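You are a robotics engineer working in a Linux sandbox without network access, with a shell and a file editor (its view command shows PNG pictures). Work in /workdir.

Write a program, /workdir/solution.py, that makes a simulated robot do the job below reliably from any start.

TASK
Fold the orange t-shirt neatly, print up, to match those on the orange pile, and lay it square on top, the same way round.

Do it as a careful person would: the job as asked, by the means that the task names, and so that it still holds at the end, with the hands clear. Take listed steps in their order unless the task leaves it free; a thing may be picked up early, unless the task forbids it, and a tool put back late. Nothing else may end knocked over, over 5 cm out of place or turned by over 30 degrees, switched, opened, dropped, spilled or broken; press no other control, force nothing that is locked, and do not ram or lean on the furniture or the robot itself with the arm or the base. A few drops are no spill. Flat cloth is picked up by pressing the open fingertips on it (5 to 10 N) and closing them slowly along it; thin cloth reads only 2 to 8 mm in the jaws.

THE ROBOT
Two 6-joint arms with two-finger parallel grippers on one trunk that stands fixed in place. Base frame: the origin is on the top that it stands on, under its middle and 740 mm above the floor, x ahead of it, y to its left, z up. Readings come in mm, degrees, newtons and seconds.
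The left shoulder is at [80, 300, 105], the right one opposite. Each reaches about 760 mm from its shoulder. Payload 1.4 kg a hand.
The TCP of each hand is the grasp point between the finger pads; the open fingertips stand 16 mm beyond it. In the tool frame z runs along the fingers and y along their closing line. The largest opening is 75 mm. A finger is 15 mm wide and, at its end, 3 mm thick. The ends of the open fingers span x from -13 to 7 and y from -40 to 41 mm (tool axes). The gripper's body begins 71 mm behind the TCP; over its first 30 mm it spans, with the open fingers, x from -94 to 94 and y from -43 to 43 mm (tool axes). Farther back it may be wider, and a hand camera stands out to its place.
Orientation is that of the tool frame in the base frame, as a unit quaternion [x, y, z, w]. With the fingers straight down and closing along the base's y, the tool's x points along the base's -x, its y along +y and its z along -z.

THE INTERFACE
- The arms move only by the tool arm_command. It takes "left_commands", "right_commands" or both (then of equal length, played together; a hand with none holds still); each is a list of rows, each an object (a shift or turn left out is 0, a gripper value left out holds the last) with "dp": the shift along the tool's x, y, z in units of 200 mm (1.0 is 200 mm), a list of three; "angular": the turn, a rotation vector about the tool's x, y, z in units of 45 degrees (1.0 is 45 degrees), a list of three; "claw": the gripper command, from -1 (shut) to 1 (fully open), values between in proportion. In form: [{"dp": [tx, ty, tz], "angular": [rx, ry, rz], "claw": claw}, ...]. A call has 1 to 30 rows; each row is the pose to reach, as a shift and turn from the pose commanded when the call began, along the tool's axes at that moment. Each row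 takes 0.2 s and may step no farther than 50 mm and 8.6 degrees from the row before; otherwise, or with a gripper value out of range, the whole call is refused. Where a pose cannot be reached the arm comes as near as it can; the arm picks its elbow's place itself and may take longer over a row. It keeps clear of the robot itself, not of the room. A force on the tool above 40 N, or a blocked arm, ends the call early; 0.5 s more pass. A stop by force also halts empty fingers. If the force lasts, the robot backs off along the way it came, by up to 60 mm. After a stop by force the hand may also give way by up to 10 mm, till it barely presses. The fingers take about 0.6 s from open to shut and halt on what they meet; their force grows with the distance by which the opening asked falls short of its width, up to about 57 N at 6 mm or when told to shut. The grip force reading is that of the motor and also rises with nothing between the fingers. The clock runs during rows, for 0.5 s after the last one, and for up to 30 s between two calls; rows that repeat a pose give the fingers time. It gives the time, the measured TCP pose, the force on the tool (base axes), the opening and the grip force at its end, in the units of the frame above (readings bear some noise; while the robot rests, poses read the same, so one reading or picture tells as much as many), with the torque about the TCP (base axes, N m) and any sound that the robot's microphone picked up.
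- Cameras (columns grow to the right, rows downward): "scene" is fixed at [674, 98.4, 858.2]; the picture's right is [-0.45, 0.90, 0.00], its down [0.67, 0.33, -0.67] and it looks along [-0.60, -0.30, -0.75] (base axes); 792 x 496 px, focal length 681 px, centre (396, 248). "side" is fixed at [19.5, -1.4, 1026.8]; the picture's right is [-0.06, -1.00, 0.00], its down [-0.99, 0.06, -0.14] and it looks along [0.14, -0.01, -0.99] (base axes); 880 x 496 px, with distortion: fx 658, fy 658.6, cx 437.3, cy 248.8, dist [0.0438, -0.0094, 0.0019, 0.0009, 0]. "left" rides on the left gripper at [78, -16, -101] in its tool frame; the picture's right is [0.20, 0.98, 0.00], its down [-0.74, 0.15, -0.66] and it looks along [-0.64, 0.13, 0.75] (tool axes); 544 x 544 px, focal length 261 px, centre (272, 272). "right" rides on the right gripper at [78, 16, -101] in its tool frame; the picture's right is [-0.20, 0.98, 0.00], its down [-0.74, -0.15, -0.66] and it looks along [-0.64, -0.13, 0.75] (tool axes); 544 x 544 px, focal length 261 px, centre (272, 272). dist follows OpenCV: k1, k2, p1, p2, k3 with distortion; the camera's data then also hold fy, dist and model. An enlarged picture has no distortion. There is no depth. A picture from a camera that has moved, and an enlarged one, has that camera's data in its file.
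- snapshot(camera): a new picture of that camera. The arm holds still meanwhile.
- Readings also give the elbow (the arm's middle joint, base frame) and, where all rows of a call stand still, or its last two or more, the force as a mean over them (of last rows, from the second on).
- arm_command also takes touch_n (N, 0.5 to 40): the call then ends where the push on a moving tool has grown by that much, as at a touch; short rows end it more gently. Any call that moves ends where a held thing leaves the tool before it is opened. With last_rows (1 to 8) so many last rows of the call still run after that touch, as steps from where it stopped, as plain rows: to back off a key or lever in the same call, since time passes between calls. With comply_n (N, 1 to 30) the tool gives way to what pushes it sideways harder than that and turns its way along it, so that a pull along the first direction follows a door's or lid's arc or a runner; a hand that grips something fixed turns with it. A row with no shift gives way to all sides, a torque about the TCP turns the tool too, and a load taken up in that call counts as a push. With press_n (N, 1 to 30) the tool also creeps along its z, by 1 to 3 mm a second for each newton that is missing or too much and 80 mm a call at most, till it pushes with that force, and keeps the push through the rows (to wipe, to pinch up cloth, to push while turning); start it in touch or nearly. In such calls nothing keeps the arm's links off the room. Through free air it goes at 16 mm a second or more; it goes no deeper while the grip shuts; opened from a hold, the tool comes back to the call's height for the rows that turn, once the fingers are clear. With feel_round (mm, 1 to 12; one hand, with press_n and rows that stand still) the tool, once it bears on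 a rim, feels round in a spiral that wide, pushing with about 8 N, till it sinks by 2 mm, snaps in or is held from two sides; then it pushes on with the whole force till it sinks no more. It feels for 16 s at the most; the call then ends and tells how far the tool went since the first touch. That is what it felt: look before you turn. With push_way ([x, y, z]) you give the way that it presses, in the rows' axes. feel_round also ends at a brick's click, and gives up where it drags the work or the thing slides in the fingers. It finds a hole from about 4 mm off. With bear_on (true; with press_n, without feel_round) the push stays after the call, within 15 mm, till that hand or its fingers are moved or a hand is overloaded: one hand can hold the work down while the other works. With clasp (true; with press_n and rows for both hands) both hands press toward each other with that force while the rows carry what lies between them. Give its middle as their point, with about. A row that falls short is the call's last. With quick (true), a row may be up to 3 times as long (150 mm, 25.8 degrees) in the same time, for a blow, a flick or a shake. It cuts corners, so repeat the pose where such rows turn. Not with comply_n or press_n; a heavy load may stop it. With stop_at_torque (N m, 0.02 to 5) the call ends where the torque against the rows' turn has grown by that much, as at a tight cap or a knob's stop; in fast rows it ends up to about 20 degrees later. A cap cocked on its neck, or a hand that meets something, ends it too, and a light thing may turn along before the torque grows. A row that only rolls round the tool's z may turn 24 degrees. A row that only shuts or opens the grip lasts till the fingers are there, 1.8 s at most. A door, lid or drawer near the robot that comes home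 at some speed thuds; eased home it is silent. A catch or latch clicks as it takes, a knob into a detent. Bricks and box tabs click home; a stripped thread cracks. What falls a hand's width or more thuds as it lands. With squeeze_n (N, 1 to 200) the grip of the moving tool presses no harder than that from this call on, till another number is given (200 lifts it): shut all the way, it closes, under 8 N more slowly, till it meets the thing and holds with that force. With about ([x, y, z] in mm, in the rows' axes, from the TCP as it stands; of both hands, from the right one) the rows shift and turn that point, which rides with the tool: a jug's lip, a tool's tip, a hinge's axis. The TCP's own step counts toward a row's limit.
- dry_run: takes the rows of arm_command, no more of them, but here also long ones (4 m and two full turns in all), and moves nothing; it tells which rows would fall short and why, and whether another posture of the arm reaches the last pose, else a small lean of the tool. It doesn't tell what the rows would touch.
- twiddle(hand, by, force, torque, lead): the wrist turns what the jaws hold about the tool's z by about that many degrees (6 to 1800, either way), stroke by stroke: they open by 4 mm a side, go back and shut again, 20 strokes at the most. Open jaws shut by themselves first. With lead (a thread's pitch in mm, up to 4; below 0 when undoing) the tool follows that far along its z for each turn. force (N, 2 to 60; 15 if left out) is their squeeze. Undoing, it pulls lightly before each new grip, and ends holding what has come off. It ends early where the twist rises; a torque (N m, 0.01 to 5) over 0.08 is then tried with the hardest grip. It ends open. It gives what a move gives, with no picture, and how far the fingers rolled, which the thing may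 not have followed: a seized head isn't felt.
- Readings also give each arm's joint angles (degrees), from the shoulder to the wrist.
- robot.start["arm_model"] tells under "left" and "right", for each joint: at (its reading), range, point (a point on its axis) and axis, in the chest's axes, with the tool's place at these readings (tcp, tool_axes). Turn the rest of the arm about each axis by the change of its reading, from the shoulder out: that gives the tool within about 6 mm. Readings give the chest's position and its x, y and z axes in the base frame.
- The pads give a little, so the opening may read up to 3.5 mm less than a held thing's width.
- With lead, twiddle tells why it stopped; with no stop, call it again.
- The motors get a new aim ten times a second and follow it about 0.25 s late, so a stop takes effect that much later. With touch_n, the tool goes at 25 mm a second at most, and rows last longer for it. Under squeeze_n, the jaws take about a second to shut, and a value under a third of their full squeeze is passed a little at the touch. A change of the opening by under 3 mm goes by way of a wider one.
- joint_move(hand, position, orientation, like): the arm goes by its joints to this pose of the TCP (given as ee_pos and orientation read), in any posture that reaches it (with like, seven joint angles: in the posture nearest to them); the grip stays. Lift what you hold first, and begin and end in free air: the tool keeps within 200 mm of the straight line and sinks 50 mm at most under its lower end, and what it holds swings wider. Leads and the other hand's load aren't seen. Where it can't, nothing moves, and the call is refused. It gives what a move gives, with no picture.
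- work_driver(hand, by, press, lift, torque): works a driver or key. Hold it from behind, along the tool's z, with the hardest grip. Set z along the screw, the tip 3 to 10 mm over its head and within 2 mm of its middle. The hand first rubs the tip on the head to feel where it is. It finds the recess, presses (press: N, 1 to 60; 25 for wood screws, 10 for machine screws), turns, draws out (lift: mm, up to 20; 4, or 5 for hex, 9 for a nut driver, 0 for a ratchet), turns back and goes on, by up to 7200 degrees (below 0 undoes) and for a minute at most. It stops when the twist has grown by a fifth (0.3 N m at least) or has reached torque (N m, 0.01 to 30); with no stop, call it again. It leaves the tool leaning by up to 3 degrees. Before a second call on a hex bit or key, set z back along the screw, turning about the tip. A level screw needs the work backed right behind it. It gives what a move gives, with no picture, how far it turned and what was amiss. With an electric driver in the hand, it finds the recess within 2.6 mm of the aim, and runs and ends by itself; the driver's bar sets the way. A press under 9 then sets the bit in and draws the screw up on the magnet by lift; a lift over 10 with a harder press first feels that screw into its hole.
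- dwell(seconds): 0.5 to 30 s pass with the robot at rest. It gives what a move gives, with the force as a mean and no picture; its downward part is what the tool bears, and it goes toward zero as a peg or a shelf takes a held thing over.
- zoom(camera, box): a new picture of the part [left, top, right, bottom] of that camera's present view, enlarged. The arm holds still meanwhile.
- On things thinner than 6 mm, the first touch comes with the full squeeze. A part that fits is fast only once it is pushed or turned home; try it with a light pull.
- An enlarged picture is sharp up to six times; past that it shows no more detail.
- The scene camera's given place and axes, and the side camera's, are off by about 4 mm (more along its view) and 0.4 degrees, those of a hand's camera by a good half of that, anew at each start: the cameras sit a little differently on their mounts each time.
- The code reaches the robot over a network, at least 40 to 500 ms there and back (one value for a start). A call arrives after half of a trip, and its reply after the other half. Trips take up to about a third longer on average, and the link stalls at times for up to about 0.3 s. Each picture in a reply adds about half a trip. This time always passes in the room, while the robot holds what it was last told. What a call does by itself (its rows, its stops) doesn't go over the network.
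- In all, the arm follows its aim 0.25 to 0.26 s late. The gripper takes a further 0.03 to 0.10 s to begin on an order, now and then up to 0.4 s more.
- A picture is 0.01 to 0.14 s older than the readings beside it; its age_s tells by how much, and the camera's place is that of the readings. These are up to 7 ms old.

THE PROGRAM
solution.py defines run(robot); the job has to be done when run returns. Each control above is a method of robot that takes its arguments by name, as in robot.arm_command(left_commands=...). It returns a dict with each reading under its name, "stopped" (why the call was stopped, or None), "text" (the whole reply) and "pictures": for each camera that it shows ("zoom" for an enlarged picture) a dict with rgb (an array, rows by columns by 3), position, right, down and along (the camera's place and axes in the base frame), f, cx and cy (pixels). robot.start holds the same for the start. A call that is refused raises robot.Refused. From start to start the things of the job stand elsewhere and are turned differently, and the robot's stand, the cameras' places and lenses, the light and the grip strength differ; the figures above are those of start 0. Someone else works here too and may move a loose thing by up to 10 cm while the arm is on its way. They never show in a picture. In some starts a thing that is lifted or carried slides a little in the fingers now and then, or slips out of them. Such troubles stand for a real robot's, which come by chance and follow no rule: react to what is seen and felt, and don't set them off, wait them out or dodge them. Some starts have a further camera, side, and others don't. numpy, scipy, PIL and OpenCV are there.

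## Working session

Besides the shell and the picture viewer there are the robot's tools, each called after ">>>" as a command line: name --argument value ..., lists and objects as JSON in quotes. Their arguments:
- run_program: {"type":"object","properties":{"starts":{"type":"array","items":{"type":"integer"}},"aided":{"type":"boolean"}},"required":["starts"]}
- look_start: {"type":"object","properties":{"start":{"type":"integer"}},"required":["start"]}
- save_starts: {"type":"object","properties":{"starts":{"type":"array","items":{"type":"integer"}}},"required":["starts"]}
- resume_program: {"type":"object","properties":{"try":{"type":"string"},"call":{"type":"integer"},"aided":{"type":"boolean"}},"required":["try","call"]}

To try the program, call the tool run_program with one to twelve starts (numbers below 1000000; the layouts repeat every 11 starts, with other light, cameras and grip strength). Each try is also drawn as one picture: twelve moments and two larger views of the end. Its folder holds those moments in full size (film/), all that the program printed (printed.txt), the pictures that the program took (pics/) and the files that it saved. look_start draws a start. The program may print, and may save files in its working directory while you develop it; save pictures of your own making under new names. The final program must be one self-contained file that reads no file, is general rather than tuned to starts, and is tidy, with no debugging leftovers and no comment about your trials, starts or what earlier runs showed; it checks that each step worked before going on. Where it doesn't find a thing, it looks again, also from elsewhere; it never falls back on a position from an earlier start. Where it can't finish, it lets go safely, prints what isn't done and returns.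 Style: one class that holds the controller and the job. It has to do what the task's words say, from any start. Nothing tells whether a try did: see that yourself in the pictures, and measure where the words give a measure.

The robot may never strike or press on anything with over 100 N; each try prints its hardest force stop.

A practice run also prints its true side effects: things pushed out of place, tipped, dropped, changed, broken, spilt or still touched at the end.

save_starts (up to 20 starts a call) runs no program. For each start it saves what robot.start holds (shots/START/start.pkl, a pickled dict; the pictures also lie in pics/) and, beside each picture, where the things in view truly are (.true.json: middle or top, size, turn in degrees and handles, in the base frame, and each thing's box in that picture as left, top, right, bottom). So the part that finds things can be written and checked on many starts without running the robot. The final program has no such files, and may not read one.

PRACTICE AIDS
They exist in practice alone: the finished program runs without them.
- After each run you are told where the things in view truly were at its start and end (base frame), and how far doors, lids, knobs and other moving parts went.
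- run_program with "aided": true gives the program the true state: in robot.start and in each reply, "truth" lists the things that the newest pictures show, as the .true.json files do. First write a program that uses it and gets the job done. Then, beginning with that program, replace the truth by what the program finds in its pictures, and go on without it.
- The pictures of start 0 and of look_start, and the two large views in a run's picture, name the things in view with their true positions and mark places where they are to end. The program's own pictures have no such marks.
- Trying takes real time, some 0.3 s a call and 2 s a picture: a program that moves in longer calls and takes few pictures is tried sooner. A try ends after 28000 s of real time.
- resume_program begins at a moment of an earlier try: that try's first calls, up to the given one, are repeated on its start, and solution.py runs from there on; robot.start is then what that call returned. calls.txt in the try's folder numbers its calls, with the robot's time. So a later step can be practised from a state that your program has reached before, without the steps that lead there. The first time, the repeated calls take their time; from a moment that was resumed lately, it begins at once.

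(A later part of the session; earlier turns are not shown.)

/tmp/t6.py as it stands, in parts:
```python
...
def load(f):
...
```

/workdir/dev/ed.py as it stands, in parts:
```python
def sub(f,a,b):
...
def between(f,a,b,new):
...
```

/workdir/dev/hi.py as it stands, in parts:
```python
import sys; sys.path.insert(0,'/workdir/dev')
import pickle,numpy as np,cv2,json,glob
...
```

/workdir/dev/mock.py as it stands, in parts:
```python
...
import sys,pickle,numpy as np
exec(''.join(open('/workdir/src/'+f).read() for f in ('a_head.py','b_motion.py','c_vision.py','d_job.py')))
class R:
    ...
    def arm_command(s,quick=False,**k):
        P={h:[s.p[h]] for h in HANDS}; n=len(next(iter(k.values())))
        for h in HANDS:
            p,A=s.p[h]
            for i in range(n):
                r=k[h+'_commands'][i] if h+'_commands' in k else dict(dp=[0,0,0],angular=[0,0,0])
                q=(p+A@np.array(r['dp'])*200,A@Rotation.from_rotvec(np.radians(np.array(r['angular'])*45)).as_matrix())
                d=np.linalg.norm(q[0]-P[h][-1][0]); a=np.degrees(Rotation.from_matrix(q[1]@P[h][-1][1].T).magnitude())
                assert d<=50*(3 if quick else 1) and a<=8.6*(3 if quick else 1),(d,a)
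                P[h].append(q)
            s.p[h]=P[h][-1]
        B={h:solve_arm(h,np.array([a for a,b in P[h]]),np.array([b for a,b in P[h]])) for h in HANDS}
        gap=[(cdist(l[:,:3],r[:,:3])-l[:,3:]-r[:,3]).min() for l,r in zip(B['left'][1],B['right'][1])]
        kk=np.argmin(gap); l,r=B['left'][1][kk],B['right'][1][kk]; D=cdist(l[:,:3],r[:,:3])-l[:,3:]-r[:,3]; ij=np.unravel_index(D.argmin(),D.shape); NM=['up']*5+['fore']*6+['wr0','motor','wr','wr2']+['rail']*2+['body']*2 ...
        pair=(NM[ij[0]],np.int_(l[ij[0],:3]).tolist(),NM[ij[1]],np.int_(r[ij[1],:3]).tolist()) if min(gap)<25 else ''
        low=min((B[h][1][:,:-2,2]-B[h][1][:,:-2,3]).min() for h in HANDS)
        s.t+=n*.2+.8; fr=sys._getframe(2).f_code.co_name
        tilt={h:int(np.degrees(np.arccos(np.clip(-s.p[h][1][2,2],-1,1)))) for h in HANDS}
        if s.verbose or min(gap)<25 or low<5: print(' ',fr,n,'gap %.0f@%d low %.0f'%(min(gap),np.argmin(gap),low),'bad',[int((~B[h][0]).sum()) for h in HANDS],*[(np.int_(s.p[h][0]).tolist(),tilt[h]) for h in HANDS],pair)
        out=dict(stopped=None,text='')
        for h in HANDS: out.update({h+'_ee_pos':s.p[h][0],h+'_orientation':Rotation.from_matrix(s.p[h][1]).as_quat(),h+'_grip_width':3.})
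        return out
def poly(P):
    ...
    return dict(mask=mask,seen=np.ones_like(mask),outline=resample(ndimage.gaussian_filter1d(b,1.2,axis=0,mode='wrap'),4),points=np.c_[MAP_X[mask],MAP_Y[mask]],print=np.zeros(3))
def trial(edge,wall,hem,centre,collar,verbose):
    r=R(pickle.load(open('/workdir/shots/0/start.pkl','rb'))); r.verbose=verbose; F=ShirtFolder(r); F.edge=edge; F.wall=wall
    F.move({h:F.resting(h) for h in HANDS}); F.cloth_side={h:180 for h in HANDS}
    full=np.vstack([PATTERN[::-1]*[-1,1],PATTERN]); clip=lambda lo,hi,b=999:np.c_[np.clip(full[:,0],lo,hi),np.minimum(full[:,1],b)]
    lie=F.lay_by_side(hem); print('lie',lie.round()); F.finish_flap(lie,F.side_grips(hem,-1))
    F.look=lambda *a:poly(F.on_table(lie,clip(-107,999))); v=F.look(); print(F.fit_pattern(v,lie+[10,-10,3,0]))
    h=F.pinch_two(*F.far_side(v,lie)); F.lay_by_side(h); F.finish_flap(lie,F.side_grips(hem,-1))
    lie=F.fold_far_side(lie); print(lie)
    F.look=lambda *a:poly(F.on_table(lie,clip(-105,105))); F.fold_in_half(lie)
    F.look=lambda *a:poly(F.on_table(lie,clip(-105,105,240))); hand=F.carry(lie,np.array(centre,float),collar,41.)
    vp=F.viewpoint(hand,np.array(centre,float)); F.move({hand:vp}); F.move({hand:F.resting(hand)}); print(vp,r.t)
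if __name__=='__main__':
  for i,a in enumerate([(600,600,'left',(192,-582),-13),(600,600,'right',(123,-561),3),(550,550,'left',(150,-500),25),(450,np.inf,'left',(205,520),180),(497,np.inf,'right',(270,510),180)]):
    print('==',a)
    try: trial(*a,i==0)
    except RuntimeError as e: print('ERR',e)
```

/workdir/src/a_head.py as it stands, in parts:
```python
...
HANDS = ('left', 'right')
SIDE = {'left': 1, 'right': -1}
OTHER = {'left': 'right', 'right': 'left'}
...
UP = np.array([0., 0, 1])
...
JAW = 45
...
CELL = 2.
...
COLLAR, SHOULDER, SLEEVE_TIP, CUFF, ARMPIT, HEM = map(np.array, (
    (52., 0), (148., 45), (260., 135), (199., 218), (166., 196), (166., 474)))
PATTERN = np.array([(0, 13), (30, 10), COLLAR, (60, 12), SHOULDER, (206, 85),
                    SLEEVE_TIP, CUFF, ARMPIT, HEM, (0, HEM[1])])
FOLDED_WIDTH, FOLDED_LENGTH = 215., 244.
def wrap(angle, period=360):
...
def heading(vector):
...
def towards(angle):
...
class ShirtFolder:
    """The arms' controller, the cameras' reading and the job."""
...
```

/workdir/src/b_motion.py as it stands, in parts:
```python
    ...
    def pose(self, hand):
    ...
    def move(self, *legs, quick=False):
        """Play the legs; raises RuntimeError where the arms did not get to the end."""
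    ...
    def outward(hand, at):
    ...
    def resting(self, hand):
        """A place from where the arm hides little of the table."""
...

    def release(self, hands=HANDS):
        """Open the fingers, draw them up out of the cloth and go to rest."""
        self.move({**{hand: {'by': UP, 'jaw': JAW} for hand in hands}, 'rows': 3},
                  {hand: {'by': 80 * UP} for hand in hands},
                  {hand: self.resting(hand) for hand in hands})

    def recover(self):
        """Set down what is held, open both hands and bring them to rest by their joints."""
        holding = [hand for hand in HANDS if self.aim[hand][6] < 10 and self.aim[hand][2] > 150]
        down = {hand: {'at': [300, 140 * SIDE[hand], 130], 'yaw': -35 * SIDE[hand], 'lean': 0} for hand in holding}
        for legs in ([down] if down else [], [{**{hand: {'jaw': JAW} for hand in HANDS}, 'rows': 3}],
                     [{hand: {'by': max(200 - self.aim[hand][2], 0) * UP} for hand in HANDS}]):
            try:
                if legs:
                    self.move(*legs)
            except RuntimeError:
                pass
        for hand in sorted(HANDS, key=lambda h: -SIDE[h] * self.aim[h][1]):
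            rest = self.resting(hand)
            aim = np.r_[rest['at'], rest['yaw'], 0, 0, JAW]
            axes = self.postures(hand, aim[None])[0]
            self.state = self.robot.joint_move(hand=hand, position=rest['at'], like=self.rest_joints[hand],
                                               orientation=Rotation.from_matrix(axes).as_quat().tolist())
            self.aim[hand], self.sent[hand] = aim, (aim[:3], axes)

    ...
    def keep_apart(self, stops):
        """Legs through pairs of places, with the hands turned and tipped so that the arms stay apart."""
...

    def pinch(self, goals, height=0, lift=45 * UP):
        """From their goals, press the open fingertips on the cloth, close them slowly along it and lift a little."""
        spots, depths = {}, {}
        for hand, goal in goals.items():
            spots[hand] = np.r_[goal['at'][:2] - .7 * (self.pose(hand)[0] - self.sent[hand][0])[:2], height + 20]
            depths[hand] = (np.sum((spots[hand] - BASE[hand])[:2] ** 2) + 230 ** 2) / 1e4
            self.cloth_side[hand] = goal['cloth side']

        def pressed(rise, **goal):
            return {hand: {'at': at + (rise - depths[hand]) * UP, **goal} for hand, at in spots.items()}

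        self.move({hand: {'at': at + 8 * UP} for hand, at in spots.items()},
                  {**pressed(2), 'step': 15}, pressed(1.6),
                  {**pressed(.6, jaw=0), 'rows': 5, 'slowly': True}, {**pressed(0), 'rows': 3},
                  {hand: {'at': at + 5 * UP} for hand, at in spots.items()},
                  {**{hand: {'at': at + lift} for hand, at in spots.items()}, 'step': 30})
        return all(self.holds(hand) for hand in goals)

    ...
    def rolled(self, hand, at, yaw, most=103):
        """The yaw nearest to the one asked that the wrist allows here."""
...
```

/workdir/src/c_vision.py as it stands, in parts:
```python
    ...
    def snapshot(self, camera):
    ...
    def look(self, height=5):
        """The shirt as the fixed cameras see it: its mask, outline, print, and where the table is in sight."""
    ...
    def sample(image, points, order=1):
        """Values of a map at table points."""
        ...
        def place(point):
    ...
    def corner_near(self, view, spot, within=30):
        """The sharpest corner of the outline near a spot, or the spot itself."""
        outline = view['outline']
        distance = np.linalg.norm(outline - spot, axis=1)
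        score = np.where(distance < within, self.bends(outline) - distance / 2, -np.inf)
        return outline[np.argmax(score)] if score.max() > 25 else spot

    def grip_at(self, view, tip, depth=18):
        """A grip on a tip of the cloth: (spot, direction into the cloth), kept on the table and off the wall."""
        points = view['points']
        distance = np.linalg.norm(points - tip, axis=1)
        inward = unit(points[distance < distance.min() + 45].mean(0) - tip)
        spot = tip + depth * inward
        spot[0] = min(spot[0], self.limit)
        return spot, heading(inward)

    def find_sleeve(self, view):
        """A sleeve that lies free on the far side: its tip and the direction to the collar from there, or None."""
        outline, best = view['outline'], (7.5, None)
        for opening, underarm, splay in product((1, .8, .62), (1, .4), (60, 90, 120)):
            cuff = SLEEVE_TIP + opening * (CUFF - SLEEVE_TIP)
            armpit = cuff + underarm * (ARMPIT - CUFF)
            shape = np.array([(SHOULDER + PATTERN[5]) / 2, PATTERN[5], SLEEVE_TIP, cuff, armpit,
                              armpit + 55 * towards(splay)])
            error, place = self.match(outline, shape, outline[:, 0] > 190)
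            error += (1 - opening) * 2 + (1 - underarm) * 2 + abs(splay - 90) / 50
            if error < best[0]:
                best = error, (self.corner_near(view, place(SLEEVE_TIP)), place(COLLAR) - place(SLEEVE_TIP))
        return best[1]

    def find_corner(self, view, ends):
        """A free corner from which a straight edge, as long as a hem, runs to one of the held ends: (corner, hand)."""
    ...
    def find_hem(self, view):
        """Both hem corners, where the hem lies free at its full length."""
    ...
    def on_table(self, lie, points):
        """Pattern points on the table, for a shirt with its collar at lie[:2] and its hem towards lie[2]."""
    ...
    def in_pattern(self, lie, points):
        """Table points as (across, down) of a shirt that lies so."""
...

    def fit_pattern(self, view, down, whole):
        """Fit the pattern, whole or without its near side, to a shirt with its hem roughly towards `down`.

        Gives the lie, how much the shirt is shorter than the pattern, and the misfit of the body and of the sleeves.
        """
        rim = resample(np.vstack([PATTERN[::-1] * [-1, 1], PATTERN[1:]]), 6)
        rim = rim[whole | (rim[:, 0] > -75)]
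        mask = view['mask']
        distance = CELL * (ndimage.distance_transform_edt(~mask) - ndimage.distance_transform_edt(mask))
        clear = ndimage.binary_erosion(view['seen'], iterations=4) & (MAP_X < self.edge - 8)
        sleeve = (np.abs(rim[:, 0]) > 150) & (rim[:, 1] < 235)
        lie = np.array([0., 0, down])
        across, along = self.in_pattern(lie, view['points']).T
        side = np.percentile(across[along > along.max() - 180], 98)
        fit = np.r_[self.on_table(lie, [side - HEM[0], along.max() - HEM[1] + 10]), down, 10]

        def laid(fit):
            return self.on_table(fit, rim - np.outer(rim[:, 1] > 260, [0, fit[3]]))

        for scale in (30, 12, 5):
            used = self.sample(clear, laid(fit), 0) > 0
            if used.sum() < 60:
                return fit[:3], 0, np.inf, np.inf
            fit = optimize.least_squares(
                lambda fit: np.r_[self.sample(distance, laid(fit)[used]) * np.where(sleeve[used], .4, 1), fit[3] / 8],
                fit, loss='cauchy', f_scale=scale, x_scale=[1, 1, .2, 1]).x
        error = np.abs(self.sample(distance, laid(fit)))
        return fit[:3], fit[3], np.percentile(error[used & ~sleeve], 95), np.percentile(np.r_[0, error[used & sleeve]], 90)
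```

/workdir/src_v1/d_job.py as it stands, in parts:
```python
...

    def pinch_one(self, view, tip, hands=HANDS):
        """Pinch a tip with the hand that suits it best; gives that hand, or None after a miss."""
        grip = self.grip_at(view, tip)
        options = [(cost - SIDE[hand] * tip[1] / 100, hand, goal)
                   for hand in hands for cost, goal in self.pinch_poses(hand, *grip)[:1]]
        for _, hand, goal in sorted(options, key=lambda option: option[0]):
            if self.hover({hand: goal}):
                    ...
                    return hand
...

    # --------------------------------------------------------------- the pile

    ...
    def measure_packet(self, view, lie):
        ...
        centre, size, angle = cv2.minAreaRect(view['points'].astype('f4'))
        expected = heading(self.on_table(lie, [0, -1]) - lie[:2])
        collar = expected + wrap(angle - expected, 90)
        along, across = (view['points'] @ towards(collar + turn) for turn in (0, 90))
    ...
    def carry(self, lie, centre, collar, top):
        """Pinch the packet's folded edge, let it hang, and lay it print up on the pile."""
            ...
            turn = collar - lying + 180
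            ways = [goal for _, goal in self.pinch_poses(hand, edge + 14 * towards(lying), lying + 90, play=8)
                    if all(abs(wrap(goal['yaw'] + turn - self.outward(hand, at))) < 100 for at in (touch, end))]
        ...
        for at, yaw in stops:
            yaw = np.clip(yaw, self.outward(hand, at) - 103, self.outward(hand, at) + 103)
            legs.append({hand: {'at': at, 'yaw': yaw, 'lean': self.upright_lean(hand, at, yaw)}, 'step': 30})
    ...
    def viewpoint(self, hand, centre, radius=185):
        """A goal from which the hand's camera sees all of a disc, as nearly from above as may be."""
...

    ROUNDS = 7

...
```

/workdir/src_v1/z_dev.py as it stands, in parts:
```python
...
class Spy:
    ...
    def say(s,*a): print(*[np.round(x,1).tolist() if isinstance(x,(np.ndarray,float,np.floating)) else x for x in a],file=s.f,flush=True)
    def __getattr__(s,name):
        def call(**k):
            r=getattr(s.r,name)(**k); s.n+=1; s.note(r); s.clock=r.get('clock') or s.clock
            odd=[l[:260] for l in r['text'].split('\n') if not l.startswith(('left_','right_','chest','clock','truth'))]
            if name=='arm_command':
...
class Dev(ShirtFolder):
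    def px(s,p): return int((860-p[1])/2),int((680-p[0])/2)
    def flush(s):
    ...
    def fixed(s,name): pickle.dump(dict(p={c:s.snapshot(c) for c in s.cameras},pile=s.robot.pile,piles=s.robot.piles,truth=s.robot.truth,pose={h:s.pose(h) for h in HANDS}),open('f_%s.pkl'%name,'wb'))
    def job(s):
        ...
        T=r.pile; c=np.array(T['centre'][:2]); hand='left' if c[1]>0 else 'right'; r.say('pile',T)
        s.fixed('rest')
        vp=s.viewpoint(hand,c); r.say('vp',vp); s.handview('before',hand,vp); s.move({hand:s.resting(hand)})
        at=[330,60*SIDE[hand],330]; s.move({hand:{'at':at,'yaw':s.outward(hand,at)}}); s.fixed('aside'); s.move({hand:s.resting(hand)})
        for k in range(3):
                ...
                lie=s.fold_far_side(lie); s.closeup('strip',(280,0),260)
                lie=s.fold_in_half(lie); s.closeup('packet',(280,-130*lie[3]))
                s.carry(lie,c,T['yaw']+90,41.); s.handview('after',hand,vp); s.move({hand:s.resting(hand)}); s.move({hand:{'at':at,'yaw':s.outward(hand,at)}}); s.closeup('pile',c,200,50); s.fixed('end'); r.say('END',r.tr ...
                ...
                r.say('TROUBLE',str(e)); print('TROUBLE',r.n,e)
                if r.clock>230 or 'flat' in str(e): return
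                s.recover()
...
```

View /workdir/v/m.jpg

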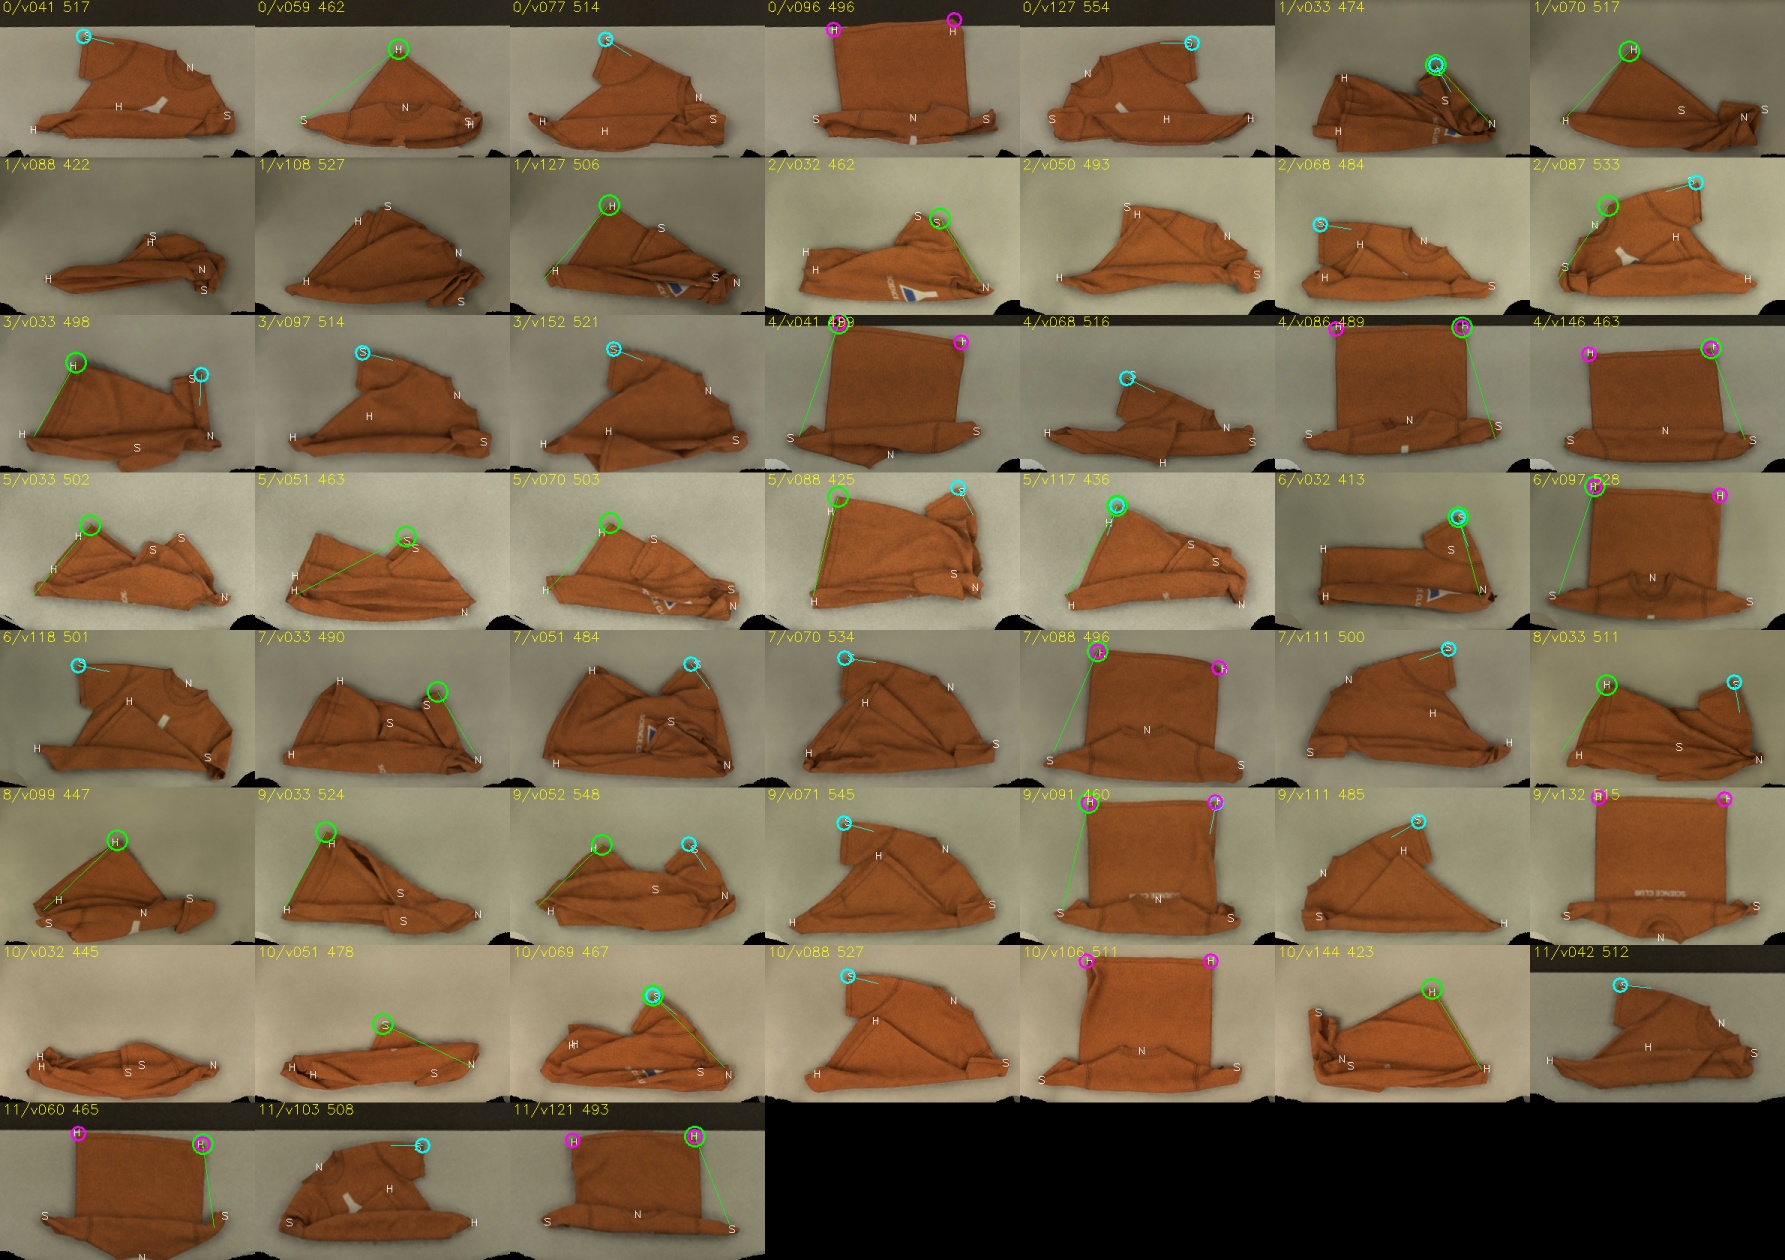

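```bash
cd /workdir; python3 - <<'E'
import sys; sys.path.insert(0,'/workdir/dev')
from ed import *
sub('c_vision.py',"its tip and the direction to the collar from there, or None","its tip and where that puts the other shoulder, or None")
sub('c_vision.py',"place(COLLAR) - place(SLEEVE_TIP))","place(SHOULDER * [-1, 1]))")
between('b_motion.py','    def release(','    def recover(','''    def release(self, hands=HANDS, rest=True):
        """Open the fingers, draw them up out of the cloth and go to rest."""
        self.move({**{hand: {'by': UP, 'jaw': JAW} for hand in hands}, 'rows': 3},
                  {hand: {'by': 80 * UP} for hand in hands},
                  *[{hand: self.resting(hand) for hand in hands}] * rest)

''')
between('d_job.py','    def pinch_one(','    # --------------------------------------------------------------- the pile','''    def pinch_tip(self, view, tip, hands=HANDS):
        """Pinch a tip with the hand that suits it best; gives that hand, or None after a miss."""
        grip = self.grip_at(view, tip)
        return next(iter(self.pinch_any(*({hand: grip} for hand in hands)) or [None]))

    def draw_out(self, hand):
        """Let the shirt hang from one hand, then trail it across the table."""
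        def to(x, y, z):
            at = [x, SIDE[hand] * y, z]
            return {hand: {'at': at, 'yaw': self.outward(hand, at), 'lean': 0}}

        self.move(to(290, 50, 350), to(290, -30, 600))
        self.move(to(290, -30, 490), to(290, -30, 610), to(290, -30, 490), to(290, -30, 600), quick=True)
        self.move(to(270, -170, 540), to(310, 290, 60))

    def take_ends(self, view, tip):
        """Take the shirt by a tip and by the end that then hangs lowest; false where that fails."""
        hand = self.pinch_tip(view, tip)
        for again in (True, True, False):
            if not hand:
                return False
            self.draw_out(hand)
            for _ in range(2):
                view = self.look()
                distance = np.linalg.norm(view['points'] - self.pose(hand)[0][:2], axis=1)
                other = self.pinch_tip(view, view['points'][np.argmax(distance)], [OTHER[hand]])
                if other:
                    break
            if other and distance.max() > (400 if again else 250):
                return True
            self.release([hand])
            hand = other
        self.release()
        return False

    def hang_up(self, height, yaws):
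        """Raise the held edge level in front of the robot, pull it taut and shake the shirt out; gives its length."""
        left, right = (self.aim[hand][:2] for hand in HANDS)
        span, turn = np.linalg.norm(left - right), wrap(heading(left - right) - 90)
        legs = []
        for share, z in ((.1, 200), (.4, height - 100), (.7, height), (1, height)):
            middle = (1 - share) * (left + right) / 2 + share * np.array([385, 0])
            legs.append({})
            for hand in HANDS:
                at = np.r_[middle + SIDE[hand] * span / 2 * towards(90 + (1 - share) * turn), z]
                at[0] = min(at[0], self.wall - 70)
                yaw = self.aim[hand][3] + min(1.5 * share, 1) * (yaws[hand] - self.aim[hand][3])
                legs[-1][hand] = {'at': at, 'yaw': self.rolled(hand, at, yaw), 'lean': 0}
        self.move(*legs)
        while span < 620:
            span += 40
            self.move({hand: {'at': [385, SIDE[hand] * span / 2, height]} for hand in HANDS})
            reached = self.pose('left')[0][1] - self.pose('right')[0][1]
            if span - reached > 20:
                break
        self.move(*({hand: {'at': [x, SIDE[hand] * (reached + 8) / 2, height]} for hand in HANDS}
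                    for x in (310, 420, 310, 385)), quick=True)
        return reached + 8

    def lay_across(self):
        """Hang the shirt up from both hands and lay it down towards the robot; true where a short edge is held."""
        span = self.hang_up(540, {hand: 0 for hand in HANDS})
        short = span < 375
        hang, far = (460, min(self.edge + 40, self.wall - 60, 500)) if short else (370, min(self.limit, 500))
        near = 100 + np.clip(span - 330, 0, 200) * .55
        slack = max(hang - 50 - far + near, 0)
        middle = (far + near) / 2 if short else near
        path = [(far, hang + 60), (far, hang), (middle, max(hang - far + middle, 50)),
                (middle, max(hang - far + middle - slack, 50)), (near, 50)]
        self.move(*({hand: {'at': [x, SIDE[hand] * span / 2, z]} for hand in HANDS} for x, z in path))
        return short

    def better_grip(self):
        """With the shirt laid down in both hands, take one step towards holding both hem corners.

        A hem that lies free is taken at once; a free hem corner pairs with the one that is held;
        holding both sleeves frees the hem. False where no such grip was got.
        """
        view = self.look()
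        ends = {hand: self.pose(hand)[0][:2] for hand in HANDS}
        hem = self.find_hem(view)
        if hem:
            self.release(rest=False)
            return self.pinch_hem(view, hem)
        sleeve, corner = self.find_sleeve(view), self.find_corner(view, ends)
        tip = sleeve[0] if sleeve else view['points'][np.argmax(view['points'][:, 0])]
        hand = min(HANDS, key=lambda h: np.linalg.norm(ends[h] - (sleeve[1] if sleeve else tip)))
        if sleeve and np.linalg.norm(ends[hand] - tip) > 310:
            hand = OTHER[hand]
        elif corner and not (sleeve and np.linalg.norm(corner[0] - tip) < 60):
            tip, hand = corner[0], OTHER[corner[1]]
        elif tip[0] < ends[hand][0] + 90:
            return False
        self.release([hand], rest=False)
        return bool(self.pinch_tip(view, tip, [hand]))

    def pinch_hem(self, view, corners):
        corners = sorted(corners, key=lambda corner: -corner[1])
        return bool(self.pinch_any({hand: self.grip_at(view, corner) for hand, corner in zip(HANDS, corners)}))

    def open_out(self, view, attempt):
        """Work round the shirt till it is laid down from a short edge, as the hem is."""
        hem, sleeve = self.find_hem(view), self.find_sleeve(view)
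        outermost = view['points'][np.argmax(view['points'] @ towards(70 * np.sin(2.4 * attempt)))]
        if self.pinch_hem(view, hem) if hem else self.take_ends(view, sleeve[0] if sleeve and attempt else outermost):
            for _ in range(5):
                if self.lay_across() or not self.better_grip():
                    break
            else:
                self.lay_across()
            self.release()

    @staticmethod
    def half_width(down):
        """Half the folded width; a little less at the hem, so that the lower half stays hidden."""
        return FOLDED_WIDTH / 2 - 7 * down / HEM[1]

    def turn_over(self, view, lie):
        """Hang the shirt from both ends of one side's fold line, and lay it on its other face with that side folded in."""
        down = np.arange(-40, 560, 2.)
        line = self.on_table(lie, np.c_[self.half_width(down), down])
        line = line[self.sample(view['mask'], line, 0) > 0][8:-8]
        line = line[line[:, 0] <= self.limit]
        hem_hand = HANDS[self.hem_side < 0]
        grips = {OTHER[hem_hand]: (line[0], lie[2]), hem_hand: (line[-1], lie[2] + 180)}
        if not self.pinch_any(grips, play=10):
            return False
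        span = self.hang_up(450, {hand: wrap(-90 * SIDE[hand] - self.cloth_side[hand]) for hand in HANDS})
        middle = min(self.limit - 210, self.wall - 305, 300)
        ends = {OTHER[hem_hand]: middle - self.half_width(0), hem_hand: max(middle, 272) - self.half_width(HEM[1])}
        span = np.sqrt(span ** 2 - np.ptp(list(ends.values())) ** 2)
        legs = []
        for out, z in ((360, 430), (360, 365), (180, 190), (0, 32)):
            legs.append({'step': 35})
            for hand, x in ends.items():
                at = [min(x + out, self.wall - 48), SIDE[hand] * span / 2, z]
                legs[-1][hand] = {'at': at, 'yaw': self.rolled(hand, at, self.aim[hand][3])}
        self.move(*legs)
        self.release()
        return True

    def spread(self):
        """Get the shirt flat on its front, with the near side folded in; gives its lie."""
        turns = 0
        for attempt in range(self.ROUNDS):
            view = self.look()
            fits = [self.fit_pattern(view, 90 * self.hem_side, False)]
            if not turns:
                fits.append(self.fit_pattern(view, 180, True))
            lie, slack, body, sleeve = min(fits, key=lambda fit: fit[2])
            if turns and abs(slack) < 25 and body < 20 and sleeve < 35 and view['print'].sum() < 60:
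                return lie
            if body < 45 and slack < 130 and len(view['points']) * CELL ** 2 > 1e5 and turns < 4:
                turns = turns + 1 if self.turn_over(view, lie) else 4 * (turns < 4)
            else:
                turns = 0
                self.open_out(view, attempt)
        raise RuntimeError('the shirt would not lie flat')

    # ----------------------------------------------------------------- folding

    def fold_far_side(self, lie):
        """Fold the far side and its sleeve in over the back."""
        hem_hand = HANDS[self.hem_side < 0]
        for _ in range(3):
            view = self.look()
            lie, slack = self.fit_pattern(view, lie[2], False)[:2]
            outline = view['outline']
            sleeve = outline[np.argmin(np.linalg.norm(outline - self.on_table(lie, [228, 105]), axis=1))]
            grips = {hem_hand: self.grip_at(view, self.corner_near(view, self.on_table(lie, HEM - [0, slack]))),
                     OTHER[hem_hand]: self.grip_at(view, sleeve)}
            if self.pinch_any(grips, lift=np.array([-14, 0, 22])):
                break
        else:
            raise RuntimeError('the far side could not be pinched')
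        held = {hand: self.in_pattern(lie, spot) for hand, (spot, _) in grips.items()}
        room = min(self.wall - 50 - grips[OTHER[hem_hand]][0][0], 290 - lie[0])
        if room > 45:
            lie = lie + [room, 0, (90 * self.hem_side - lie[2]) / 2]
            self.move({**{hand: {'at': np.r_[self.on_table(lie, spot), 40]} for hand, spot in held.items()}, 'step': 20})
        legs = []
        for along, rise, lean in ((.55, .6, 10), (0, .9, 15), (-.55, .6, 25), (-1, .1, 30)):
            legs.append({'step': 25})
            for hand, (a, b) in held.items():
                line = self.half_width(b)
                at = np.r_[self.on_table(lie, [line + along * (a - line), b]), 27 + rise * (a - line)]
                legs[-1][hand] = {'at': at, 'yaw': self.rolled(hand, at, self.aim[hand][3]), 'lean': [lean, 0]}
        self.move(*legs)
        self.release()
        return lie

    def measure_strip(self, view, lie):
        """The folded strip: its lie, its length, and per slice along it the places of its near and far edges."""
        lie = np.array(lie)
        for _ in range(2):
            across, down = self.in_pattern(lie, view['points']).T
            top, bottom = np.percentile(down, [.2, 99])
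            levels = np.arange(top + 55, bottom - 15, 10)
            edges = np.array([[side(across[np.abs(down - level) < 3]) for side in (np.min, np.max)] for level in levels])
            slope, middle = np.polyfit(levels - top, edges.mean(1), 1)
            lie[:2] = self.on_table(lie, [middle, top])
            lie[2] -= self.hem_side * np.degrees(np.arctan(slope))
        return lie, bottom - top + 4, edges - edges.mean()

    def fold_in_half(self, lie):
        """Bring the hem over onto the shoulders."""
        for _ in range(3):
            view = self.look(10)
            lie, length, edges = self.measure_strip(view, lie)
            corners = [self.grip_at(view, self.corner_near(view, self.on_table(lie, [edge, length])), 24)
                       for edge in edges[-1]]
            grips = self.pinch_any(dict(zip(HANDS, corners)), dict(zip(HANDS, corners[::-1])),
                                   lift=np.r_[-20 * towards(lie[2]), 30])
            if grips:
                break
        else:
            raise RuntimeError('the hem could not be pinched')
        held = {hand: self.in_pattern(lie, spot) for hand, (spot, _) in grips.items()}
        line = FOLDED_LENGTH - 6
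        stops = [{hand: np.r_[self.on_table(lie, [a, line + np.cos(turn) * (b - line)]),
                              45 + .78 * np.sin(turn) * (b - line)] for hand, (a, b) in held.items()}
                 for turn in np.radians(np.linspace(20, 180, 9))]
        self.move(*self.keep_apart(stops))
        self.release()
        return lie

''')
sub('d_job.py',"        expected = heading(self.on_table(lie, [0, -1]) - lie[:2])\n","        expected = lie[2] + 180\n")
sub('d_job.py',"lying + 90, play=8)","lying + 90, play=8, roll=140)")
sub('d_job.py',"yaw = np.clip(yaw, self.outward(hand, at) - 103, self.outward(hand, at) + 103)","yaw = self.rolled(hand, at, yaw)")
sub('d_job.py',"ROUNDS = 7","ROUNDS = 9")
between('z_dev.py','    def fit_pattern(','    def pinch(','''    def fit_pattern(s,v,down,whole):
        lie,k,b,sl=super().fit_pattern(v,down,whole); s.robot.say('   fit',down,lie,float(k),float(b),float(sl))
        if b<55:
            P=np.vstack([PATTERN[::-1]*[-1,1],PATTERN]); P=P-np.outer(P[:,1]>260,[0,k])
            cv2.polylines(s.im,[np.array([s.px(p) for p in s.on_table(lie,P)])],False,(0,255,0),1); cv2.putText(s.im,'%.0f %.0f %.0f'%(k,b,sl),(470,45+20*whole),0,.7,(0,255,255),1); s.flush()
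        return lie,k,b,sl
    def pinch_any(s,*c,**k):
        for g in c[0].values(): cv2.circle(s.im,s.px(g[0]),6,(255,255,0),2)
        s.flush(); o=super().pinch_any(*c,**k)
        if not o: s.robot.say('   NOPINCH',c)
        return o
    def hang_up(s,*a):
        if s.robot.clock>s.stop and a[0]>500: raise RuntimeError('flat: out of time')
        o=super().hang_up(*a); s.robot.say('   span',o)
        if a[0]<500: cv2.imwrite('z%03d_hang.jpg'%s.robot.n,s.snapshot('scene')['rgb'][...,::-1])
        return o
    stop=240
''')
between('z_dev.py','    def grip_at(','    def fit_pattern(','')
sub('z_dev.py',"('left_','right_','chest'","('left_','right_','left joints','right joints','stops so','chest'")
sub('z_dev.py',"        s.fixed('rest')\n","        s.hem_side=int(-np.sign(c[1])*np.sign(np.cos(np.radians(T['yaw']+90))))\n")
sub('z_dev.py',"; s.move({hand:{'at':at,'yaw':s.outward(hand,at)}}); s.fixed('aside'); s.move({hand:s.resting(hand)})","")
sub('z_dev.py',"(280,-130*lie[3])","(280,-130*s.hem_side)")
sub('z_dev.py',"r.clock>230","r.clock>260")
s=open('/workdir/dev/mock.py').read(); i=s.index('def trial'); 
s=s[:i]+'''full=np.vstack([PATTERN[::-1]*[-1,1],PATTERN]); clip=lambda lo,hi,b=999:np.c_[np.clip(full[:,0],lo,hi),np.minimum(full[:,1],b)]
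def trial(edge,wall,side,centre,collar,verbose):
    r=R(pickle.load(open('/workdir/shots/0/start.pkl','rb'))); r.verbose=verbose; F=ShirtFolder(r); F.edge=edge; F.wall=wall; F.limit=min(edge-12,wall-56); F.hem_side=side
    F.move({h:F.resting(h) for h in HANDS})
    def hold(a,b,span):
        r.span=span; assert F.pinch_any({'left':a,'right':b}); print('lay',F.lay_across())
    hold(([310,290],-90),([300,-150],90),520); F.release(rest=False); hold(([F.limit-10,150],-135),([F.limit-10,-150],135),300); F.release()
    v=poly(F.on_table(np.array([545,0,180.]),full)); lie=F.fit_pattern(v,180,True); print(lie); r.span=414
    assert F.turn_over(v,lie[0])
    c0=min(F.limit-210,wall-305,300); c1=max(c0,272); lie=np.array([c0,-253*side,side*(90-(c1-c0)/414*57.3)])
    F.look=lambda *a:poly(F.on_table(lie,clip(-107,999))); v=F.look(); print(lie,F.fit_pattern(v,90*side,False))
    assert F.turn_over(v,lie)
    lie=F.fold_far_side(lie); print(lie)
    F.look=lambda *a:poly(F.on_table(lie,clip(-105,105))); print(F.fold_in_half(lie+[5,5,4]))
    F.look=lambda *a:poly(F.on_table(lie,clip(-105,105,240))); hand=F.carry(lie,np.array(centre,float),collar,41.)
    vp=F.viewpoint(hand,np.array(centre,float)); F.move({hand:vp}); F.move({hand:F.resting(hand)}); print(r.t)
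if __name__=='__main__':
  np.set_printoptions(precision=1,suppress=True,legacy='1.25')
  for i,a in enumerate([(600,600,1,(192,-582),-13),(600,600,-1,(123,-561),3),(550,550,1,(106,-549),30),(450,np.inf,1,(205,520),180),(497,np.inf,1,(270,510),180)]):
    print('==',a)
    try: trial(*a,i==0)
    except (RuntimeError,AssertionError) as e: import traceback; print('ERR',traceback.format_exc()[-500:])
'''
s=s.replace("        return out\n","""        d=out['left_ee_pos'][1]-out['right_ee_pos'][1]
        if fr=='hang_up' and d>s.span: out['left_ee_pos']=out['left_ee_pos']-[0,(d-s.span)/2,0]; out['right_ee_pos']=out['right_ee_pos']+[0,(d-s.span)/2,0]
        return out
""").replace("s.t=0;","s.t=0; s.span=500;").replace("min(gap)<25 or low<5:","min(gap)<25 or low<-15 or not all(B[h][0].all() for h in HANDS):")
open('/workdir/dev/mock.py','w').write(s)
E
python3 dev/mock.py 2>&1 | cut -c1-200
```

```text
== (600, 600, 1, (192, -582), -13)
  trial 7 gap 489@0 low 63 bad [0, 0] ([320, 345, 360], 43) ([320, -345, 359], 43) 
  hover 15 gap 220@14 low 63 bad [0, 0] ([309, 290, 69], 0) ([300, -150, 69], 0) 
  pinch 15 gap 220@1 low 50 bad [0, 0] ([310, 290, 64], 0) ([300, -150, 64], 0) 
  hang_up 20 gap 220@0 low 63 bad [0, 0] ([385, 220, 540], 87) ([385, -220, 539], 87) 
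  hang_up 1 gap 379@0 low 63 bad [0, 0] ([385, 240, 540], 86) ([385, -240, 539], 86) 
  hang_up 1 gap 409@0 low 63 bad [0, 0] ([385, 260, 540], 87) ([385, -260, 539], 86) 
  hang_up 1 gap 439@0 low 63 bad [0, 0] ([385, 280, 540], 87) ([385, -280, 539], 86) 
  hang_up 4 gap 443@2 low 63 bad [0, 0] ([385, 263, 540], 86) ([385, -263, 539], 86) 
  lay_across 18 gap 428@14 low 63 bad [0, 0] ([208, 264, 49], 0) ([208, -264, 49], 0) 
lay False
  release 5 gap 428@0 low 63 bad [0, 0] ([208, 264, 130], 0) ([208, -264, 130], 0) 
  hover 18 gap 69@18 low 63 bad [0, 0] ([530, 145, 69], 19) ([526, -146, 69], 30) 
  pinch 16 gap 69@0 low 18 bad [0, 0] ([530, 145, 64], 19) ([526, -146, 64], 30) 
  hang_up 24 gap 69@0 low 63 bad [0, 0] ([385, 146, 540], 87) ([384, -146, 539], 86) 
  hang_up 1 gap 253@0 low 63 bad [0, 0] ([385, 166, 540], 87) ([384, -166, 539], 86) 
  hang_up 4 gap 261@2 low 63 bad [0, 0] ([385, 153, 540], 86) ([384, -153, 539], 86) 
  lay_across 21 gap 108@21 low 63 bad [0, 0] ([99, 154, 49], 0) ([99, -154, 49], 0) 
lay True
ERR 290],-90),([300,-150],90),520); F.release(rest=False); hold(([F.limit-10,150],-135),([F.limit-10,-150],135),300); F.release()
                                                                                                                                 ~~~~~~~~~^^
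  File "<string>", line 236, in release
  File "<string>", line 193, in move
  File "<string>", line 167, in plan
  File "<string>", line 148, in postures
RuntimeError: the left hand cannot reach [173. 218. 207.   3.   0.   0.  45.]

== (600, 600, -1, (123, -561), 3)
lay False
lay True
ERR 290],-90),([300,-150],90),520); F.release(rest=False); hold(([F.limit-10,150],-135),([F.limit-10,-150],135),300); F.release()
                                                                                                                                 ~~~~~~~~~^^
  File "<string>", line 236, in release
  File "<string>", line 193, in move
  File "<string>", line 167, in plan
  File "<string>", line 148, in postures
RuntimeError: the left hand cannot reach [173. 218. 207.   3.   0.   0.  45.]

== (550, 550, 1, (106, -549), 30)
lay False
lay True
ERR 290],-90),([300,-150],90),520); F.release(rest=False); hold(([F.limit-10,150],-135),([F.limit-10,-150],135),300); F.release()
                                                                                                                                 ~~~~~~~~~^^
  File "<string>", line 236, in release
  File "<string>", line 193, in move
  File "<string>", line 167, in plan
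  File "<string>", line 148, in postures
RuntimeError: the left hand cannot reach [173. 218. 207.   3.   0.   0.  45.]

== (450, inf, 1, (205, 520), 180)
lay False
lay True
ERR 290],-90),([300,-150],90),520); F.release(rest=False); hold(([F.limit-10,150],-135),([F.limit-10,-150],135),300); F.release()
                                                                                                                                 ~~~~~~~~~^^
  File "<string>", line 236, in release
  File "<string>", line 193, in move
  File "<string>", line 167, in plan
  File "<string>", line 148, in postures
RuntimeError: the left hand cannot reach [173. 218. 207.   3.   0.   0.  45.]

== (497, inf, 1, (270, 510), 180)
lay False
lay True
ERR 290],-90),([300,-150],90),520); F.release(rest=False); hold(([F.limit-10,150],-135),([F.limit-10,-150],135),300); F.release()
                                                                                                                                 ~~~~~~~~~^^
  File "<string>", line 236, in release
  File "<string>", line 193, in move
  File "<string>", line 167, in plan
  File "<string>", line 148, in postures
RuntimeError: the left hand cannot reach [173. 218. 207.   3.   0.   0.  45.]
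```

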